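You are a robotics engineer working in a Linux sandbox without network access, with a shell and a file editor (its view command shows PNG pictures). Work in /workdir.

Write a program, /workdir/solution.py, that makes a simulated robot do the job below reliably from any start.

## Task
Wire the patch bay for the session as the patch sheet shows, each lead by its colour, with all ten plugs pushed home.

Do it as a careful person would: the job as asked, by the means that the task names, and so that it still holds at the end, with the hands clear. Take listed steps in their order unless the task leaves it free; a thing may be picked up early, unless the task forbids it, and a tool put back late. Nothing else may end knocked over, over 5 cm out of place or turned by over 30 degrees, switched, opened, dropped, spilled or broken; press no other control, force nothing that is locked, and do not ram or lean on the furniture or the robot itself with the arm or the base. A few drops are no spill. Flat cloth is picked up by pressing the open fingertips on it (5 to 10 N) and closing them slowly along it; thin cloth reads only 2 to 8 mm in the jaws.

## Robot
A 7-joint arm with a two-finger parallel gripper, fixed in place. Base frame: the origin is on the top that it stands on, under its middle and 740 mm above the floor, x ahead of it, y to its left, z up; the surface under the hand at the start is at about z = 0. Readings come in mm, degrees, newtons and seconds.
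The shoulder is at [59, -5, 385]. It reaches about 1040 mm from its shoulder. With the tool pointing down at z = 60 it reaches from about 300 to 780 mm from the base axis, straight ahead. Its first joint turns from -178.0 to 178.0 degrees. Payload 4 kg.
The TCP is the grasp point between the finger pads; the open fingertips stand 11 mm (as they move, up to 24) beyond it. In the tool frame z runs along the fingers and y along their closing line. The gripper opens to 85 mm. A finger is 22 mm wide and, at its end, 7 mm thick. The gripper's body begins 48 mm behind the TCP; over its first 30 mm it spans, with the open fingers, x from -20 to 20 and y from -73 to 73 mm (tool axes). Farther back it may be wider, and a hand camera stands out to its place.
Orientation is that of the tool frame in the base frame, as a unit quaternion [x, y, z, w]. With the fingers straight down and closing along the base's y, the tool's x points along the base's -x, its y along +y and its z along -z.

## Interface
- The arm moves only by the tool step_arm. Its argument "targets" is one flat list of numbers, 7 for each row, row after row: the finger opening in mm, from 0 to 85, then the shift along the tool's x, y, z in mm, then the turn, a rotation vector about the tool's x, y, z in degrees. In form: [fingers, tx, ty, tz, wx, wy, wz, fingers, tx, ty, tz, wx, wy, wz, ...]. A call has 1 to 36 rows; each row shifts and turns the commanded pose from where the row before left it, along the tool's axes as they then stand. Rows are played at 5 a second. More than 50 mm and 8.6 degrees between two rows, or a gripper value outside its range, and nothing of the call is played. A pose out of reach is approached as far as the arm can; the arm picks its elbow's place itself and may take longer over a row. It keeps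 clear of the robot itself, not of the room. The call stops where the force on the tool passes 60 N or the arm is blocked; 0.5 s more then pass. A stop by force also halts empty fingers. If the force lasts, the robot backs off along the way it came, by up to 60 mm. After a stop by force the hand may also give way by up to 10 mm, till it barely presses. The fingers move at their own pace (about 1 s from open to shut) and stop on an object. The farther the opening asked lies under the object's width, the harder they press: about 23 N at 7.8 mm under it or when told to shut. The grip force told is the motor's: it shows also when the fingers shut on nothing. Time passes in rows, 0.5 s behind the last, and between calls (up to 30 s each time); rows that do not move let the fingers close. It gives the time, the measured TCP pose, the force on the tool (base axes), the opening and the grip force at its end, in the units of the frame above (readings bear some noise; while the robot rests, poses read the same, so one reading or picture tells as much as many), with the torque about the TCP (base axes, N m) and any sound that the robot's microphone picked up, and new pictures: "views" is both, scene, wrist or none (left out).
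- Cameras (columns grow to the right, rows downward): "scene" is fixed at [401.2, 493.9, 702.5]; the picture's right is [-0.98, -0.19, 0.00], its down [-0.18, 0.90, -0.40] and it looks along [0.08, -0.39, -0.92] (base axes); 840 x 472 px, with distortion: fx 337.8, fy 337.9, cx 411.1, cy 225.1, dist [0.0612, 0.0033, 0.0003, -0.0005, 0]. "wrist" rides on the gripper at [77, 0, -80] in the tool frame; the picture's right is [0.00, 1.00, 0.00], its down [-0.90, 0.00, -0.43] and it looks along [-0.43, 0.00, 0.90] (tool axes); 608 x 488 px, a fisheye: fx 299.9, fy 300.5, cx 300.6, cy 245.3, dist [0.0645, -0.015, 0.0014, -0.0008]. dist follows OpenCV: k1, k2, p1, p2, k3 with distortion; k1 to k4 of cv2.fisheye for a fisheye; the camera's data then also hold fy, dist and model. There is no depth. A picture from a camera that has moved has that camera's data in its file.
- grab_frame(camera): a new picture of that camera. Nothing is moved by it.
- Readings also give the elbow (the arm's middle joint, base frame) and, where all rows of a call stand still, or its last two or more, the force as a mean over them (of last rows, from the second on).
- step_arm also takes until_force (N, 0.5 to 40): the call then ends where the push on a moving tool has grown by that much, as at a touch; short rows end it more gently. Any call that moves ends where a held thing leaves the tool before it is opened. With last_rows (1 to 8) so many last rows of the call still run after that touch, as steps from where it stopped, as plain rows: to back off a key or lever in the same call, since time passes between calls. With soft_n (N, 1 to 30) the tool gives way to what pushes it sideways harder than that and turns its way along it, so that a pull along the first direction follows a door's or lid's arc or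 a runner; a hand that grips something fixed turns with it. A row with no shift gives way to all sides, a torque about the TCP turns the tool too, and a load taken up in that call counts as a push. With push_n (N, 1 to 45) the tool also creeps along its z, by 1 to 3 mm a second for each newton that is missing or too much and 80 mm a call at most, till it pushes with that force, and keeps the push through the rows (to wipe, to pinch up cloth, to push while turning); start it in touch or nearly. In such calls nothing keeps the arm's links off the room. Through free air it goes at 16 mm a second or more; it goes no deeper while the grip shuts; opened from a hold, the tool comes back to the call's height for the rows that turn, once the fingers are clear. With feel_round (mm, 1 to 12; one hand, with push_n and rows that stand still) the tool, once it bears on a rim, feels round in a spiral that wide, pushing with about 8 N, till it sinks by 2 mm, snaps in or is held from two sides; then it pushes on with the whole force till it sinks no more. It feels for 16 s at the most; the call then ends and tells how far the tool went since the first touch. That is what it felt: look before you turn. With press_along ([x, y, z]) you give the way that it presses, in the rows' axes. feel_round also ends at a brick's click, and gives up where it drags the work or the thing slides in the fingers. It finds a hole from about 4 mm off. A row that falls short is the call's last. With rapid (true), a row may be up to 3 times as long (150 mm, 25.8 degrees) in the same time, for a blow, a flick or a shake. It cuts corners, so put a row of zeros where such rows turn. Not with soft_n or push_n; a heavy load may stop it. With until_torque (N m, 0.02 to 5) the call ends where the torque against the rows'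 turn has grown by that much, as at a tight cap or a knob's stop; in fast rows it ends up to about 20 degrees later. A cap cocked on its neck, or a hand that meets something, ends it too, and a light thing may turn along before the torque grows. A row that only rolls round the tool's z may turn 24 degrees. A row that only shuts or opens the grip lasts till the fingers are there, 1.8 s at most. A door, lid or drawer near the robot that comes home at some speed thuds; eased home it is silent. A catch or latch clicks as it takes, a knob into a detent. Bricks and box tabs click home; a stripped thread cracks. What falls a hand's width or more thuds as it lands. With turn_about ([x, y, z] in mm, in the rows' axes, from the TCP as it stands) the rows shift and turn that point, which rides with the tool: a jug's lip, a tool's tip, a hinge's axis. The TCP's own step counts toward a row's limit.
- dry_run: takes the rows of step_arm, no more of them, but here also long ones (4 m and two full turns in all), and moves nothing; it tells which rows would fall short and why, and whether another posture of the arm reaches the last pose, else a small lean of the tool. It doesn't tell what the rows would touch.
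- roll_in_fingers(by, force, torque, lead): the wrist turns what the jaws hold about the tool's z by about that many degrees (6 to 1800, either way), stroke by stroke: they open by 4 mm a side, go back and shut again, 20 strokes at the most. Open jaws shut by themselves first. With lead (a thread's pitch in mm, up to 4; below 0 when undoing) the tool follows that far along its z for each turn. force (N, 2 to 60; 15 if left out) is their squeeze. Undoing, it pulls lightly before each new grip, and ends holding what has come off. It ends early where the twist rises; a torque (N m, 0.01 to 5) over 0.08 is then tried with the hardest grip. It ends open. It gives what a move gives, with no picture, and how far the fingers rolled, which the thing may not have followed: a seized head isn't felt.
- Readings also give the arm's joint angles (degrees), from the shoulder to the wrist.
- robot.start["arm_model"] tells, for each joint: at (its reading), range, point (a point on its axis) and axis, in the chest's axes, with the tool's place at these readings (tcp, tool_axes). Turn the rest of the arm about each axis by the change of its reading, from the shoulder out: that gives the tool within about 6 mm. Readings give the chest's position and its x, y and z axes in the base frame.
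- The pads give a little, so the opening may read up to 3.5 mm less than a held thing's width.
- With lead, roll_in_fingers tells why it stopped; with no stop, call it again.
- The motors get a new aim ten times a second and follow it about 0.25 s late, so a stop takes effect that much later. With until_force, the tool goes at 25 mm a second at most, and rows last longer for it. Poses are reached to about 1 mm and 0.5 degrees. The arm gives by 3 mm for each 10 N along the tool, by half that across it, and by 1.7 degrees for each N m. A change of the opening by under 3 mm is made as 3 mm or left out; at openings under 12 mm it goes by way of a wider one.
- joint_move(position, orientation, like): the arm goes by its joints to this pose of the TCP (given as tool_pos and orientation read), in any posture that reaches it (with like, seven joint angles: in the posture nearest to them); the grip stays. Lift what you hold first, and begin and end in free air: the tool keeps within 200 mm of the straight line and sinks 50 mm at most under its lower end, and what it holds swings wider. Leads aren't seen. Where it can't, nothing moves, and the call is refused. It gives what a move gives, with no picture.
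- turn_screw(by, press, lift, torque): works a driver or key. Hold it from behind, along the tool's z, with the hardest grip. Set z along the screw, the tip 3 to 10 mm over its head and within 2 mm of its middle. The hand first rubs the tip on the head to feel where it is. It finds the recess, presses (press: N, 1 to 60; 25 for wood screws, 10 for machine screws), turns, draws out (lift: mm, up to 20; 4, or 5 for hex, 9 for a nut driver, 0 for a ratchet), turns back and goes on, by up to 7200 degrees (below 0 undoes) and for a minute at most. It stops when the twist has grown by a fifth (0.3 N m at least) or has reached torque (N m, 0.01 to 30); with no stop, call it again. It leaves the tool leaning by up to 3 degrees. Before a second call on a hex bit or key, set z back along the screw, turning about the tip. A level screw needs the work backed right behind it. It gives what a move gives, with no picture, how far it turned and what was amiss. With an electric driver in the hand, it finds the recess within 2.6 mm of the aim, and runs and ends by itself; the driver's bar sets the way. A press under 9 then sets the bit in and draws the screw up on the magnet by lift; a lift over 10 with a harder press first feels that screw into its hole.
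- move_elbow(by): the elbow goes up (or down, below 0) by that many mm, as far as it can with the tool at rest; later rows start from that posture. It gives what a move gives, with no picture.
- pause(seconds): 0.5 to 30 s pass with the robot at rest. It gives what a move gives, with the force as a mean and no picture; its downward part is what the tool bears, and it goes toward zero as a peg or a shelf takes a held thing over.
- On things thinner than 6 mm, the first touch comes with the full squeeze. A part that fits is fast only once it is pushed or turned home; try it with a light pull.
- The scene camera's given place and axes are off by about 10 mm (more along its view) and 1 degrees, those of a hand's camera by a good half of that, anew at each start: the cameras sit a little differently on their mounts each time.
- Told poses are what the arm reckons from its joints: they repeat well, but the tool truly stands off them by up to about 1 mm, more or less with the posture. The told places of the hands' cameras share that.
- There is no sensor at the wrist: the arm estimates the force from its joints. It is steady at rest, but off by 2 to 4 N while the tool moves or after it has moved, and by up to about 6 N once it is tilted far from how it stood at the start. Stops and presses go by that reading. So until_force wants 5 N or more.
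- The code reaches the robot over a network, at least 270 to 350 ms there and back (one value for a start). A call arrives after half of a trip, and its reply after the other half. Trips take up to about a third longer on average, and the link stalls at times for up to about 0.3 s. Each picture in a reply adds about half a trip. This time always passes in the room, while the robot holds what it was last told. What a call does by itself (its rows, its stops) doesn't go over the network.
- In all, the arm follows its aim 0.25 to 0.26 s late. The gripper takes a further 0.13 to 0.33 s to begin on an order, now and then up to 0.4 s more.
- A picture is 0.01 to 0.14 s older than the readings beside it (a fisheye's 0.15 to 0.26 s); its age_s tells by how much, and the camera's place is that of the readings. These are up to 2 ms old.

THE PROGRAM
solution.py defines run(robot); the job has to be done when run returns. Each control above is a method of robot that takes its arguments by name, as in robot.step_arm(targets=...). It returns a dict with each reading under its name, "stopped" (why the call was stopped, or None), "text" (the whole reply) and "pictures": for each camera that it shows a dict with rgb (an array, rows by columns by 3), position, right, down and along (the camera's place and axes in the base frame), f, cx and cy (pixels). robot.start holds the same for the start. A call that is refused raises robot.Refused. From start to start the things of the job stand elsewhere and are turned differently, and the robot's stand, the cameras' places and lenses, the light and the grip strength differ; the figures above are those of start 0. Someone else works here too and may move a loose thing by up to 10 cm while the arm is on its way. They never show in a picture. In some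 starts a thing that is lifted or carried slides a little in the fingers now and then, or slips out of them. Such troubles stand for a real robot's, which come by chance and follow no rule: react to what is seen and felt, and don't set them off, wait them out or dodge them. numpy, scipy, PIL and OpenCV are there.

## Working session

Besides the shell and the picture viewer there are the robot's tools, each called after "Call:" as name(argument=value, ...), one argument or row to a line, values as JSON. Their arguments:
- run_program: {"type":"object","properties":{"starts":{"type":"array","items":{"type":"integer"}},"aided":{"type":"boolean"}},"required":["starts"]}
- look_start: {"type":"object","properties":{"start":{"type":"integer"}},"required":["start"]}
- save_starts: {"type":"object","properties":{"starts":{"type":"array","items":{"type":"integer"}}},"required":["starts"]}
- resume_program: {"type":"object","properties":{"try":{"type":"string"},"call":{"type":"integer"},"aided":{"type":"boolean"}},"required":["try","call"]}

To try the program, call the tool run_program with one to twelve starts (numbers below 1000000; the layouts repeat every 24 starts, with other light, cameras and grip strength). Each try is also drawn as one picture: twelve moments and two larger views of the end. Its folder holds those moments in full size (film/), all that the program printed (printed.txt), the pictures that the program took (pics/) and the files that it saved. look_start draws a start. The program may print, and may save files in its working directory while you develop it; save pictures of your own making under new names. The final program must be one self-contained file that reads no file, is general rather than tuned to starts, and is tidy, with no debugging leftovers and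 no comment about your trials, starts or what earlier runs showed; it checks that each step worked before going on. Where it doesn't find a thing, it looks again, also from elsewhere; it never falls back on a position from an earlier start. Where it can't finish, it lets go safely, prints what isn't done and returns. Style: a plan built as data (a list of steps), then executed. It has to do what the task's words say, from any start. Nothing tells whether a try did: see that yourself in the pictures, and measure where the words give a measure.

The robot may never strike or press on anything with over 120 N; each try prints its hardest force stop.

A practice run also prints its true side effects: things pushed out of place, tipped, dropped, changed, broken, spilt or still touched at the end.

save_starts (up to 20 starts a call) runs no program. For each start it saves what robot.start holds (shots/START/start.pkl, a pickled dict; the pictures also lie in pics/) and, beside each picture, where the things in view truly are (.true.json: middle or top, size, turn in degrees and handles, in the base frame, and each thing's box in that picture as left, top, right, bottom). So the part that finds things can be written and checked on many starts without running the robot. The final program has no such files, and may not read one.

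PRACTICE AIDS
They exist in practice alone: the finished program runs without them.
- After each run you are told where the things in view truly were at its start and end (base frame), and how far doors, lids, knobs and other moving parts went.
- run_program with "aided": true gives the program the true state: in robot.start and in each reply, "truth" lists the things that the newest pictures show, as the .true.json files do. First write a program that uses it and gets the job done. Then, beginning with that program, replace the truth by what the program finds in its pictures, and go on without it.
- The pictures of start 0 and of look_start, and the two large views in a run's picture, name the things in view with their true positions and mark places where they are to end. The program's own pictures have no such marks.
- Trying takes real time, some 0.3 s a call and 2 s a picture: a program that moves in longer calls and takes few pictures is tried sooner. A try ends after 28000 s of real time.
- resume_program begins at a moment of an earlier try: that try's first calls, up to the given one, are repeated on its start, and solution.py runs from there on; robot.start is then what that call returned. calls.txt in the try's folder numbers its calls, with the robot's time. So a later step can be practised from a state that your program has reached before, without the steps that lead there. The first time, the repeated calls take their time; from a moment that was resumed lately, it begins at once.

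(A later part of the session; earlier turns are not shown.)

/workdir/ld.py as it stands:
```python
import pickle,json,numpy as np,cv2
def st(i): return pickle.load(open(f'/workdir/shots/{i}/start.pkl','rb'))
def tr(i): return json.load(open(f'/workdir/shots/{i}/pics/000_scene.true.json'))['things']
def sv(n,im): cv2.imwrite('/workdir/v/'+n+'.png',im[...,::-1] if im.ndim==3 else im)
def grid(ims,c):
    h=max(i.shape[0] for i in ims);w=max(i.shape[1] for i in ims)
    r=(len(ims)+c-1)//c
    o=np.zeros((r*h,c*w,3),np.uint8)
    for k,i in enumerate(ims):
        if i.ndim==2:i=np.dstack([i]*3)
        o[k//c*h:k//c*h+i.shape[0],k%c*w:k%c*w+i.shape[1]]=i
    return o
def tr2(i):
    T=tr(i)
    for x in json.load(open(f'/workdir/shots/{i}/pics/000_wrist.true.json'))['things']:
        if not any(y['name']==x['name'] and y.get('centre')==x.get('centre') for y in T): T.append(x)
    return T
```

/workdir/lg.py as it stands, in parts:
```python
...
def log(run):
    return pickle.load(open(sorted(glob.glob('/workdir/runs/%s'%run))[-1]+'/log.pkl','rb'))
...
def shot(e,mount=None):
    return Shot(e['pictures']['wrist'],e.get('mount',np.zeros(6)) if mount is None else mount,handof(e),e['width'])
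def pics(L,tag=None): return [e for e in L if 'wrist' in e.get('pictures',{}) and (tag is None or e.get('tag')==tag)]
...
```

Call:
run_program(
  starts=[0,5,7,8,14,22],
  aided=true,
)

```text
start 0: the program ran to its end; ended at 650 s after 243 calls; force stops 0; side effects: none; picture: runs/015_start0/film.png
truly, at the start (base frame, mm): red patch lead middle [849.0, 168.0, 3.0]; red plug middle [812.0, 49.0, 7.0], turned 153.0 degrees; red plug middle [775.0, 68.0, 7.0], turned 153.0 degrees; yellow patch lead middle [255.0, 387.0, 3.0]; yellow plug middle [304.0, 272.0, 7.0], turned -166.0 degrees; yellow plug middle [263.0, 262.0, 7.0], turned -166.0 degrees; blue patch lead middle [209.0, 173.0, 3.0]; blue plug middle [179.0, 52.0, 7.0], turned 156.0 degrees; blue plug middle [141.0, 69.0, 7.0], turned 156.0 degrees; green patch lead middle [892.0, 296.0, 4.0]; green plug middle [906.0, 172.0, 7.0], turned 177.0 degrees; green plug middle [867.0, 174.0, 8.0], turned 178.0 degrees; white patch lead middle [83.0, 395.0, 3.0]; white plug middle [127.0, 279.0, 7.0], turned -169.0 degrees; white plug middle [86.0, 271.0, 7.0], turned -169.0 degrees; patch bay middle [537.0, 167.0, 46.0], turned 172.0 degrees
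truly, at the end (base frame, mm): red patch lead middle [677.0, 339.0, 37.0]; red plug middle [616.0, 227.0, 32.0], turned -8.0 degrees; red plug middle [699.0, 215.0, 71.0], turned -8.0 degrees; yellow patch lead middle [611.0, 333.0, 32.0]; yellow plug middle [533.0, 239.0, 71.0], turned 172.0 degrees; yellow plug middle [671.0, 219.0, 32.0], turned 173.0 degrees; blue patch lead middle [459.0, 360.0, 28.0]; blue plug middle [394.0, 258.0, 32.0], turned 171.0 degrees; blue plug middle [477.0, 246.0, 71.0], turned 172.0 degrees; green patch lead middle [630.0, 340.0, 38.0]; green plug middle [560.0, 235.0, 32.0], turned 171.0 degrees; green plug middle [643.0, 223.0, 71.0], turned -8.0 degrees; white patch lead middle [446.0, 373.0, 41.0]; white plug middle [449.0, 250.0, 32.0], turned 172.0 degrees; white plug middle [421.0, 254.0, 71.0], turned 172.0 degrees; patch bay middle [537.0, 167.0, 46.0], turned 172.0 degrees
10 of 10 plugs are home.

start 5: the program ran to its end; ended at 1363 s after 384 calls; force stops 0; side effects: none; picture: runs/015_start5/film.png
truly, at the start (base frame, mm): red patch lead middle [761.0, -349.0, 5.0]; yellow patch lead middle [512.0, 85.0, 4.0]; yellow plug middle [426.0, -7.0, 7.0], turned 128.0 degrees; yellow plug middle [402.0, 26.0, 7.0], turned 127.0 degrees; blue patch lead middle [381.0, 24.0, 3.0]; blue plug middle [300.0, -72.0, 7.0], turned 130.0 degrees; blue plug middle [273.0, -39.0, 7.0], turned 130.0 degrees; green patch lead middle [763.0, -384.0, 5.0]; green plug middle [767.0, -508.0, 7.0], turned 169.0 degrees; green plug middle [725.0, -504.0, 7.0], turned 172.0 degrees; white patch lead middle [259.0, 179.0, 3.0]; white plug middle [223.0, 60.0, 7.0], turned 154.0 degrees; white plug middle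 [185.0, 78.0, 7.0], turned 154.0 degrees
truly, at the end (base frame, mm): red patch lead middle [742.0, -201.0, 34.0]; red plug middle [622.0, -240.0, 32.0], turned -52.0 degrees; red plug middle [674.0, -306.0, 71.0], turned -52.0 degrees; yellow patch lead middle [689.0, -161.0, 27.0]; yellow plug middle [570.0, -175.0, 71.0], turned 128.0 degrees; yellow plug middle [657.0, -284.0, 32.0], turned 129.0 degrees; blue patch lead middle [601.0, -35.0, 28.0]; blue plug middle [483.0, -65.0, 32.0], turned 128.0 degrees; blue plug middle [536.0, -130.0, 71.0], turned 129.0 degrees; green patch lead middle [711.0, -162.0, 33.0]; green plug middle [639.0, -262.0, 71.0], turned 128.0 degrees; green plug middle [587.0, -197.0, 32.0], turned 128.0 degrees; white patch lead middle [601.0, -19.0, 41.0]; white plug middle [517.0, -109.0, 32.0], turned 129.0 degrees; white plug middle [501.0, -86.0, 71.0], turned 129.0 degrees; patch bay middle [524.0, -229.0, 46.0], turned 128.0 degrees
10 of 10 plugs are home.

start 7: the program ran to its end; ended at 1298 s after 380 calls; force stops 1, the hardest at 60 N; side effects: none; picture: runs/015_start7/film.png
truly, at the start (base frame, mm): red patch lead middle [794.0, -319.0, 3.0]; red plug middle [722.0, -422.0, 7.0], turned 135.0 degrees; red plug middle [692.0, -392.0, 7.0], turned 135.0 degrees; yellow patch lead middle [345.0, -14.0, 5.0]; yellow plug middle [259.0, -104.0, 7.0], turned 125.0 degrees; yellow plug middle [235.0, -70.0, 7.0], turned 125.0 degrees; blue patch lead middle [399.0, 80.0, 3.0]; blue plug middle [315.0, -12.0, 7.0], turned 128.0 degrees; blue plug middle [289.0, 22.0, 7.0], turned 128.0 degrees; green patch lead middle [799.0, -443.0, 3.0]; green plug middle [737.0, -552.0, 7.0],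 turned 141.0 degrees; green plug middle [705.0, -525.0, 7.0], turned 141.0 degrees; white patch lead middle [348.0, 173.0, 3.0]; white plug middle [255.0, 90.0, 7.0], turned 122.0 degrees; white plug middle [233.0, 125.0, 7.0], turned 122.0 degrees; patch sheet middle [417.0, -481.0, 133.0], turned 136.0 degrees
truly, at the end (base frame, mm): red patch lead middle [756.0, -184.0, 35.0]; red plug middle [635.0, -218.0, 32.0], turned 144.0 degrees; red plug middle [703.0, -267.0, 71.0], turned 144.0 degrees; yellow patch lead middle [675.0, -126.0, 26.0]; yellow plug middle [567.0, -169.0, 71.0], turned 144.0 degrees; yellow plug middle [680.0, -251.0, 32.0], turned 145.0 degrees; blue patch lead middle [561.0, -28.0, 28.0]; blue plug middle [454.0, -86.0, 32.0], turned 143.0 degrees; blue plug middle [522.0, -136.0, 71.0], turned 144.0 degrees; green patch lead middle [729.0, -127.0, 21.0]; green plug middle [711.0, -235.0, 12.0], turned 127.0 degrees; green plug middle [590.0, -185.0, 32.0], turned 143.0 degrees; white patch lead middle [555.0, -11.0, 39.0]; white plug middle [499.0, -119.0, 32.0], turned 144.0 degrees; white plug middle [477.0, -103.0, 71.0], turned 144.0 degrees; patch bay middle [537.0, -233.0, 46.0], turned 144.0 degrees
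Not done: connect green ('out', 1) - no loose green plug was found within reach
9 of 10 plugs are home.

start 8: the program ran to its end; ended at 700 s after 261 calls; force stops 0; side effects: none; picture: runs/015_start8/film.png
truly, at the start (base frame, mm): red patch lead middle [793.0, -333.0, 3.0]; red plug middle [714.0, -430.0, 7.0], turned 131.0 degrees; red plug middle [687.0, -399.0, 7.0], turned 131.0 degrees; yellow patch lead middle [480.0, 43.0, 3.0]; yellow plug middle [384.0, -38.0, 7.0], turned 121.0 degrees; yellow plug middle [363.0, -2.0, 7.0], turned 121.0 degrees; blue patch lead middle [317.0, -5.0, 3.0]; blue plug middle [291.0, -129.0, 7.0], turned 150.0 degrees; blue plug middle [255.0, -108.0, 7.0], turned 150.0 degrees; green patch lead middle [831.0, -496.0, 3.0]; green plug middle [740.0, -582.0, 7.0], turned 124.0 degrees; green plug middle [717.0, -547.0, 7.0], turned 124.0 degrees; white patch lead middle [222.0, 87.0, 3.0]; white plug middle [198.0, -35.0, 7.0], turned 159.0 degrees; white plug middle [158.0, -20.0, 7.0], turned 159.0 degrees
truly, at the end (base frame, mm): red patch lead middle [712.0, -190.0, 35.0]; red plug middle [608.0, -251.0, 32.0], turned -44.0 degrees; red plug middle [668.0, -308.0, 71.0], turned 137.0 degrees; yellow patch lead middle [676.0, -178.0, 34.0]; yellow plug middle [547.0, -193.0, 71.0], turned 136.0 degrees; yellow plug middle [648.0, -289.0, 32.0], turned 137.0 degrees; blue patch lead middle [556.0, -53.0, 27.0]; blue plug middle [506.0, -154.0, 71.0], turned 136.0 degrees; blue plug middle [446.0, -96.0, 32.0], turned 136.0 degrees; green patch lead middle [681.0, -153.0, 41.0]; green plug middle [628.0, -270.0, 71.0], turned 136.0 degrees; green plug middle [567.0, -212.0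, 32.0], turned 136.0 degrees; white patch lead middle [553.0, -32.0, 43.0]; white plug middle [486.0, -135.0, 32.0], turned 137.0 degrees; white plug middle [465.0, -115.0, 71.0], turned 137.0 degrees; patch bay middle [508.0, -253.0, 46.0], turned 136.0 degrees
10 of 10 plugs are home.

start 14: the program ran to its end; ended at 1822 s after 607 calls; force stops 1, the hardest at 97 N; side effects: none; picture: runs/015_start14/film.png
truly, at the start (base frame, mm): red patch lead middle [747.0, -368.0, 3.0]; red plug middle [657.0, -455.0, 7.0], turned 125.0 degrees; red plug middle [633.0, -421.0, 7.0], turned 125.0 degrees; yellow patch lead middle [591.0, 9.0, 4.0]; yellow plug middle [480.0, -48.0, 7.0], turned 106.0 degrees; yellow plug middle [465.0, -1.0, 7.0], turned 104.0 degrees; blue patch lead middle [433.0, -12.0, 3.0]; blue plug middle [325.0, -71.0, 7.0], turned 109.0 degrees; blue plug middle [309.0, -32.0, 7.0], turned 111.0 degrees; green patch lead middle [874.0, -393.0, 3.0]; green plug middle [810.0, -500.0, 7.0], turned 139.0 degrees; green plug middle [778.0, -473.0, 7.0], turned 139.0 degrees; white patch lead middle [343.0, 223.0, 3.0]; white plug middle [288.0, 110.0, 7.0], turned 144.0 degrees; white plug middle [254.0, 135.0, 7.0], turned 144.0 degrees; patch sheet middle [327.0, -390.0, 133.0], turned 136.0 degrees
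truly, at the end (base frame, mm): red patch lead middle [607.0, -61.0, 35.0]; red plug middle [572.0, -172.0, 32.0], turned 1.0 degrees; red plug middle [656.0, -168.0, 71.0], turned 3.0 degrees; yellow patch lead middle [554.0, -66.0, 32.0]; yellow plug middle [488.0, -174.0, 71.0], turned -178.0 degrees; yellow plug middle [628.0, -170.0, 32.0], turned -178.0 degrees; blue patch lead middle [440.0, -182.0, 72.0]; blue plug middle [414.0, -340.0, 63.0], turned 137.0 degrees; blue plug middle [430.0, -166.0, 7.0], turned -116.0 degrees; green patch lead middle [544.0, -64.0, 36.0]; green plug middle [516.0, -173.0, 32.0], turned 2.0 degrees; green plug middle [600.0, -171.0, 71.0], turned -178.0 degrees; white patch lead middle [370.0, -69.0, 21.0]; white plug middle [404.0, -178.0, 32.0], turned -178.0 degrees; white plug middle [376.0, -179.0, 71.0], turned -178.0 degrees; patch bay middle [505.0, -244.0, 46.0], turned -178.0 degrees
Not done: connect blue ('in', 5) - the fingers landed on something beside the plug
Not done: connect blue ('out', 4) - no loose blue plug was found within reach
8 of 10 plugs are home.

start 22: the program ran to its end; ended at 830 s after 318 calls; force stops 0; side effects: none; picture: runs/015_start22/film.png
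truly, at the start (base frame, mm): red patch lead middle [784.0, 153.0, 3.0]; red plug middle [831.0, 37.0, 7.0], turned -168.0 degrees; red plug middle [790.0, 28.0, 7.0], turned -168.0 degrees; yellow patch lead middle [268.0, 392.0, 5.0]; yellow plug middle [331.0, 281.0, 7.0], turned -158.0 degrees; yellow plug middle [293.0, 272.0, 7.0], turned -158.0 degrees; blue patch lead middle [210.0, 399.0, 5.0]; blue plug middle [220.0, 278.0, 7.0], turned 174.0 degrees; blue plug middle [181.0, 275.0, 7.0], turned 175.0 degrees; green patch lead middle [950.0, 211.0, 3.0]; green plug middle [924.0, 88.0, 7.0], turned 159.0 degrees; green plug middle [885.0, 104.0, 7.0], turned 159.0 degrees; white patch lead middle [12.0, 364.0, 3.0]; white plug middle [101.0, 275.0, 7.0], turned -145.0 degrees; white plug middle [66.0, 251.0, 7.0], turned -145.0 degrees; patch bay middle [520.0, 135.0, 46.0], turned 177.0 degrees
truly, at the end (base frame, mm): red patch lead middle [632.0, 308.0, 33.0]; red plug middle [677.0, 198.0, 71.0], turned 178.0 degrees; red plug middle [593.0, 202.0, 32.0], turned 177.0 degrees; yellow patch lead middle [576.0, 305.0, 28.0]; yellow plug middle [510.0, 206.0, 71.0], turned 177.0 degrees; yellow plug middle [649.0, 199.0, 32.0], turned 178.0 degrees; blue patch lead middle [424.0, 270.0, 42.0]; blue plug middle [453.0, 210.0, 71.0], turned 178.0 degrees; blue plug middle [370.0, 212.0, 32.0], turned 177.0 degrees; green patch lead middle [590.0, 322.0, 41.0]; green plug middle [537.0, 204.0, 32.0], turned -3.0 degrees; green plug middle [621.0, 200.0, 71.0], turned -3.0 degrees; white patch lead middle [413.0, 330.0, 34.0]; white plug middle [425.0, 210.0, 32.0], turned 177.0 degrees; white plug middle [397.0, 211.0, 71.0], turned 178.0 degrees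; patch bay middle [520.0, 135.0, 46.0], turned 177.0 degrees
10 of 10 plugs are home.
```

```bash
cd /workdir; python3 sm.py '015*'
```

```text
015_start0: #42 Gi2 rake rake s0 | #68 Go1 s0 s0 | #98 Ro0 STOP(stopped in row 7:) !fingers landed on somethin | #103 Ro0 STOP(stopped in row 6:) !fingers landed on somethin | #107 Ro0 STOP(stopped in row 6:) !fingers landed on somethin | #112 Ro0 STOP(stopped in row 7:) !fingers landed on somethin | #117 Ri1 s184 s0 |
015_start5: #44 Ro0 !no loose red was found wit | #73 Ro0 !no loose red was found wit | #99 Ro0 !no loose red was found wit | #128 Ro0 !no loose red was found wit | #153 Ri1 !no loose red was found wit | #182 Ri1 !no loose red was found wit | #208 Ri1 s50 s0 | #239 Gi2 s50 s0 | #351 Ro0 s50 s0 |
015_start7: #28 Yi0 s0 s0 | #53 Ro0 s110 s0 | #100 Gi2 rake s110 s0 | #137 Go1 s0 !fingers did not close on a | #144 Go1 STOP(stopped in row 1:) s0 !fingers did not close on a | #151 Go1 STOP(stopped in row 5:) !fingers landed on somethin | #155 Go1 STOP(stopped in row 6:) !fingers landed on somethin | #231 Go1 s136 s166 STOP(stopped in row 5:) !no loose green was found w | #287 Go1 !no loose green was found w | #317 Go1 !no loose green was found w | #346 Go1 !no loose green was found w |
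015_start8: #44 Ro0 s172 s0 !fingers did not close on a | #67 Ro0 s0 !fingers did not close on a | #91 Ri1 s90 s0 | #123 Gi2 rake s130 s0 | #206 Wi4 s50 s0 |
015_start14: #24 Yi0 s90 s0 | #50 Ro0 s160 s0 | #95 Gi2 rake rake s110 s0 | #134 Go1 STOP(stopped in row 6:) !fingers landed on somethin | #157 Go1 s154 STOP(stopped in row 8:) !could not be lifted | #183 Go1 !way down is blocked | #189 Go1 STOP(stopped in row 5:) !way down is blocked | #196 Bi5 s0 no strip !did not find its socket | #223 Bi5 s0 !did not find its socket | #247 Bi5 s0 !sits badly in fingers STOP(stopped in row 4:) | #261 Bi5 s0 gap 19.8 !fingers did not close on p | #286 Bo4 s142 STOP(stopped in row 7:) !no loose blue was found wi | #324 Bo4 !no loose blue was found wi | #344 Bo4 !no loose blue was found wi | #364 Bo4 !no loose blue was found wi | #384 Wi4 s0 !did not find its socket | #406 Wi4 s0 gap 8.33 gap 3.33 | #443 Wo5 s0 gap 23.8 STOP(stopped in row 5:) !fingers did not get round  | #468 Wo5 gap 23.9 | #486 Bi5 gap None gap None gap None !is not in its socket | #490 Bi5 s110 !fingers did not close on a | #499 Bi5 STOP(stopped in row 4:) !fingers landed on somethin | #504 Bi5 STOP(stopped in row 5:) !fingers landed on somethin | #513 Go1 STOP(stopped in row 4:) !fingers landed on somethin | #518 Go1 s130 s0 | #548 Bo4 !no loose blue was found wi | #562 Bo4 !no loose blue was found wi | #576 Bo4 !no loose blue was found wi | #590 Bo4 !no loose blue was found wi |
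015_start22: #70 Gi2 rake rake rake s110 STOP(stopped in row 6:) s0 !sits badly in fingers | #141 Bi5 s0 s0 | #168 Bo4 rake s148 STOP(stopped in row 7:) s0 !fingers did not close on a | #200 Bo4 rake rake !no loose blue was found wi | #231 Bo4 rake rake s0 | #259 Wi4 s0 !sits badly in fingers |
```

```bash
cd /workdir && cat > pv.py <<'EOF'
# pv.py scale RUN:n,n RUN:n ...   nearest earlier pictures
import sys
from lg import *
ims=[]; sc=float(sys.argv[1])
for a in sys.argv[2:]:
    r,ns=a.split(':'); L=log(r)
    for n in map(int,ns.split(',')):
        while 'wrist' not in L[n]['pictures']: n-=1
        im=cv2.resize(L[n]['pictures']['wrist']['rgb'][:400,50:-50],None,fx=sc,fy=sc,interpolation=cv2.INTER_AREA); cv2.putText(im,r[9:]+' #%d'%n,(3,16),0,.6,(255,0,255),2); ims.append(im)
sv('a',grid(ims,min(len(ims),1850//ims[0].shape[1])))
EOF
python3 sm.py 015_start14 95:197 | grep -v 'push\|enter\|slip\|hole\|=====' | cut -c1-150; python3 pv.py 0.9 015_start14:134,152,160,186 015_start7:137,139,146,240
```

```text
95 gap 0.5000000000000469
95 choose [((19,360,2),(96,rake[30,0]>90)),((16,402,2),(104,rake[40,0]>122))]
96 choose [((18,360,2),(96,rake[30,0]>90)),((15,401,3),(104,rake[40,0]>122))]
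99 raked [-0.5 -5.6 -2. ]
100 choose [((21,282,2),(18,s0/26[12,0]))]
101 choose [((14,365,27),(96,rake[35,0]>91)),((19,338,7),(147,s110/18[21,0]))]
102 choose [((14,366,27),(96,rake[35,0]>91)),((19,338,5),(169,s110/18[21,0]))]
105 raked [-0.1 -6. -2. ]
106 choose [((49,297,27),(18,s0/26[12,0]))]
107 choose [((34,274,-7),(160,s110/18[3,10])),((29,256,-21),(239,s136/17[0,15]))]
108 choose [((33,274,-7),(160,s110/18[3,10])),((28,257,-20),(233,s136/17[3,15]))]
113 grip s110/18[3,10] short -0.7 w 6.5 [-36.5 0. -7.9]
114 park (-70,-300,-25)
119 choose [((-70,-300,-25),(0,s0/26[0,0]))]
120 choose [((-71,-301,-25),(0,s0/26[0,0]))]
123 grip s0/26[0,0] short 0.2 w 13.6 [ 5.2 -0. -0.6]
125 bay [-0.5 -0.7] 0.2 6
134 gap 0.4999999999999825
134 choose [((-44,-2,-26),None)]
135 choose []
136 choose [((-44,-2,-27),(290,s142/17[0,0]))]
137 choose [((-44,0,-29),(184,s184/17[0,0]))]
138 not seen from close
139 choose []
140 choose []
141 choose []
142 choose []
143 choose [((-47,-5,-32),(167,s130/13[0,0]))]
144 not seen from close
145 choose []
146 choose []
147 choose [((-46,-5,-32),(135,s130/17[0,0]))]
148 not seen from close
149 choose []
150 choose []
151 choose []
152 choose [((-87,23,153),(75,rake[-10,0]>59))]
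154 choose [((-87,23,152),(29,s0/20[-3,0]))]
156 STOP stopped in row 6: the force on the tool changed by as much as was aske [610.9,-154.8,35.5] [-1.4,0.8,2.1]
156 TROUBLE the fingers landed on something beside the plug
157 choose [((-87,23,152),(50,s0/26[-3,0]))]
158 not seen from close
159 choose [((-40,-5,-32),(184,s184/17[0,0]))]
160 not seen from close
161 choose [((-40,-6,-32),(265,s148/17[0,0]))]
162 not seen from close
163 choose []
164 choose []
165 choose []
166 choose []
167 choose [((-44,-9,-39),(261,s130/17[0,0]))]
168 choose [((-40,-8,-31),(154,s154/17[0,0]))]
169 choose [((-40,-5,-33),(294,s142/17[0,0]))]
170 choose [((-41,-7,-26),(154,s154/17[0,0]))]
176 grip s154/17[0,0] short 0.3 w 3.7 [ 88.5 -34.7 0.8]
177 STOP stopped in row 8: the arm was blocked; the commanded pose is now the m [616.1,-120.7,95.7] [-1.0,-3.7,-9.7]
177 TROUBLE the plug could not be lifted
177 park (-70,-120,-25)
183 choose [((-178,-110,14),(0,s0/26[0,0]))]
184 choose [((-44,-46,26),(30,s0/26[0,-15]))]
185 not seen from close
186 choose [((-67,-56,27),(23,s0/26[0,0]))]
187 choose [((-76,-59,19),(48,s0/26[0,0]))]
188 TROUBLE the way down is blocked
189 choose [((-76,-59,19),(45,s0/26[0,0]))]
190 not seen from close
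191 choose [((-84,-61,31),(76,rake[0,0]>45))]
192 not seen from close
193 choose [((-77,-75,26),(77,s0/26[0,0]))]
194 choose [((-70,-56,17),(75,rake[0,0]>59))]
195 STOP stopped in row 5: the force on the tool passed its limit at 97 N (the [548.3,-99.7,113.9] [-3.7,-1.7,4.7]
195 TROUBLE the way down is blocked
196 choose [((33,-279,-26),(5,s0/26[0,-5])),((50,-240,-29),(23,s0/26[12,-5]))]
197 choose [((34,-278,-26),(5,s0/26[0,-5])),((50,-239,-29),(28,s0/26[15,-5]))]
```

View /workdir/v/a.png

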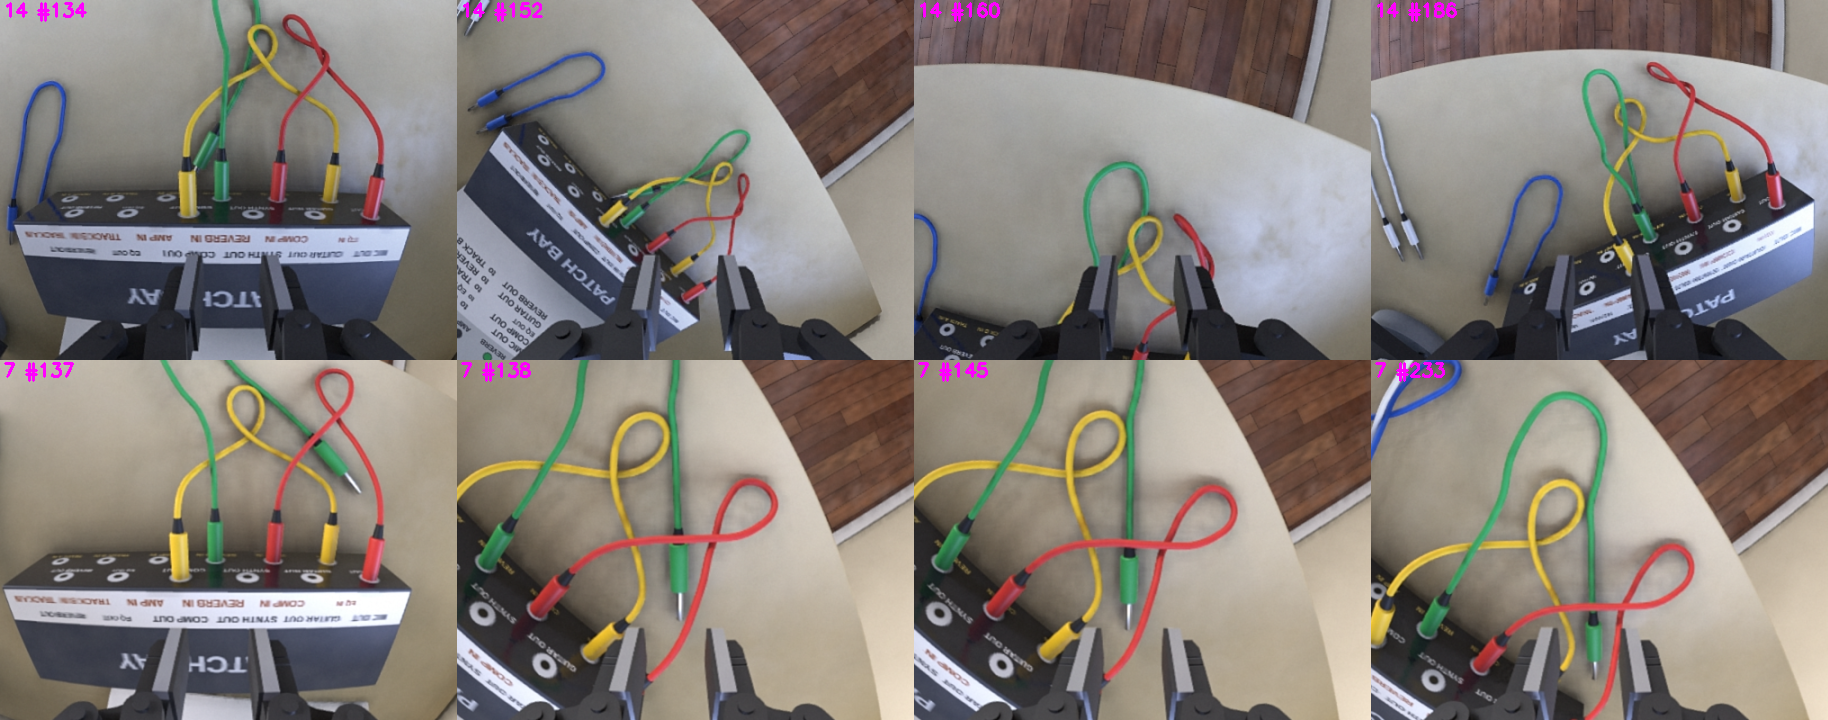

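```bash
cd /workdir && F='push\|enter\|slip\|hole\|=====\|choose \[\]'; (python3 sm.py 015_start0 98:106; echo; python3 sm.py 015_start5 44:58; echo;  python3 sm.py 015_start7 138:150; echo; python3 sm.py 015_start22 71:88;  python3 sm.py 015_start22 168:215;echo;  python3 sm.py 015_start8 58:74 ) | grep -v "$F" | cut -c1-130; python3 sm.py 015_start14 200:215 | grep 'bay\|hole'; python3 pv.py 0.9 015_start0:99 015_start5:46 015_start22:71,76,82,169,202 015_start8:61
```

```text
98 gap 0.5000000000000034
98 choose [((128,291,-19),(14,s0/26[9,0]))]
99 choose [((106,246,7),(116,s110/18[0,0])),((109,228,18),(110,s110/18[0,0]))]
100 choose [((106,245,6),(115,s110/18[0,0])),((109,227,17),(110,s110/18[0,0]))]
102 STOP stopped in row 7: the force on the tool changed by as much as was aske [764.0,49.4,33.7] [-2.2,2.1,-0.4]
102 TROUBLE the fingers landed on something beside the plug
103 choose [((106,245,6),(110,s110/18[0,0])),((109,227,17),(120,s90/26[0,5]))]
104 choose [((106,245,7),(116,s110/18[0,0])),((109,227,17),(156,s110/18[0,0]))]
106 STOP stopped in row 6: the force on the tool changed by as much as was aske [774.4,51.2,33.7] [-1.5,1.6,0.6]
106 TROUBLE the fingers landed on something beside the plug

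44 gap 0.9999999999999806
44 choose [((63,266,4),None)]
45 choose [((63,266,6),(108,s50/26[9,10])),((62,228,3),None)]
46 choose [((63,266,4),None),((62,227,2),None)]
47 choose [((63,265,4),(127,s50/26[9,15])),((63,226,2),None)]
48 choose [((62,227,3),None),((63,265,5),(255,s154/13[0,20]))]
49 choose [((62,228,3),None)]
50 choose [((62,267,7),(108,s50/26[9,10])),((62,229,4),None)]
51 choose [((62,227,2),None),((63,266,5),(249,s154/17[0,20]))]
52 choose [((62,228,2),None)]
54 choose [((62,266,4),None)]
55 choose [((62,267,6),(108,s50/26[9,10])),((61,228,3),None)]
56 choose [((62,266,5),(252,s154/13[0,20])),((62,227,2),None)]
57 choose [((62,228,3),None)]

138 choose [((-100,127,47),(19,s0/20[0,0]))]
141 grip s0/20[0,0] short 3.8 w 4.0 [ 3.6 0. -13.4]
143 TROUBLE the fingers did not close on the plug alone
144 choose [((-100,127,47),(45,s0/26[0,0]))]
145 choose [((-89,132,45),(14,s0/20[0,0]))]
148 STOP stopped in row 1: the force on the tool passed its limit at 60 N (the [736.4,-189.9,37.7] [-1.0,0.4,2.5]
148 grip s0/20[0,0] short 4.1 w 4.0 [ -0.1 0. -13.2]
150 TROUBLE the fingers did not close on the plug alone

71 choose [((65,369,-18),(94,rake[30,0]>105)),((79,409,-18),(99,rake[40,0]>122))]
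74 raked [-0.4 -5.5 -1. ]
75 choose [((36,281,-18),(14,s0/26[9,0]))]
76 choose [((61,362,-2),(84,rake[25,0]>105)),((55,342,-17),(133,s110/18[15,0]))]
77 choose [((61,363,-2),(87,rake[25,0]>90)),((55,341,-18),(132,s110/18[15,0]))]
80 raked [-4.2 0.3 9.3]
81 choose [((58,285,-2),(9,s0/26[6,0]))]
82 choose [((59,302,-7),(87,rake[15,0]>30)),((51,283,-29),(96,rake[5,0]>29))]
83 choose [((58,302,-6),(87,rake[15,0]>30)),((50,283,-29),(96,rake[5,0]>29))]
86 raked [-0.6 -0.8 0.2]
87 choose [((57,284,-6),(9,s0/26[6,0]))]
88 choose [((41,253,-42),(171,s130/17[6,5])),((53,269,-18),(125,s110/18[0,0]))]
168 gap -0.0
171 choose [((-106,50,36),(148,s148/17[0,0]))]
172 choose [((-106,50,36),(83,rake[0,0]>60))]
173 choose [((-106,49,36),(120,s110/18[-3,-5]))]
174 choose [((-106,48,38),(110,rake[0,0]>59))]
178 raked [-0.6 -0.5 -0.1]
179 choose [((-136,86,38),(0,s0/26[0,0]))]
180 choose [((-143,86,67),(148,s148/17[0,0]))]
181 choose [((-143,85,65),(148,s148/17[0,0]))]
186 grip s148/17[0,0] short 0.5 w 4.0 [85.2 -2.6 0.7]
187 park (-70,-260,75)
192 choose [((-70,-260,75),(0,s0/26[0,0]))]
193 choose [((-132,-210,-6),(75,rake[0,0]>59))]
194 choose [((-130,-209,-1),(67,s0/26[0,0]))]
196 STOP stopped in row 7: the force on the tool changed by as much as was aske [321.1,338.7,28.3] [0.6,-1.8,1.8]
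197 grip s0/26[0,0] short 3.6 w 4.4 [ 5. 0. -12.7]
199 TROUBLE the fingers did not close on the plug alone
200 choose [((-130,-209,-1),(45,s0/26[0,0]))]
201 choose [((-135,-213,-17),(75,rake[0,0]>60))]
204 raked [ 0. -0. -0.3]
205 choose [((-121,-167,-17),(0,s0/26[0,0]))]
206 choose [((-133,-159,-17),(75,rake[0,0]>60))]
207 choose [((-133,-159,-17),(75,rake[0,0]>60))]
210 raked [-0.4 -0.2 -0.1]
211 choose [((-147,-204,-17),(0,s0/26[0,0]))]
212 not seen from close

59 choose [((-70,-120,-25),(0,s0/26[0,0]))]
60 choose [((-89,-9,41),(9,s0/26[0,0])),((-112,91,43),(75,rake[0,0]>60))]
61 choose [((-112,90,45),(16,s0/20[0,0])),((-83,-18,33),(0,s0/26[0,0]))]
64 grip s0/26[0,0] short 0.3 w 9.9 [ 4.6 0. -0.1]
66 TROUBLE the fingers did not close on the plug alone
67 choose [((-112,90,45),(0,s0/26[0,0])),((-83,-18,33),(45,s0/26[0,0]))]
68 choose [((-76,-22,18),(68,s0/26[0,0])),((-116,86,45),(75,rake[0,0]>60))]
69 choose [((-76,-22,17),(45,s0/26[0,0])),((-116,88,41),(59,s0/26[0,0]))]
72 grip s0/26[0,0] short 3.5 w 3.9 [ 2.7 0. -6. ]
74 TROUBLE the fingers did not close on the plug alone
205 bay [(0.33),(0.4)] 0.43
206 bay [(0.33),(0.4)] 0.84
207 bay [10.6 16.7] 3.0 2
208 bay [-1.5 2.5] -0.2 2
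209 hole None roll 0.0
```

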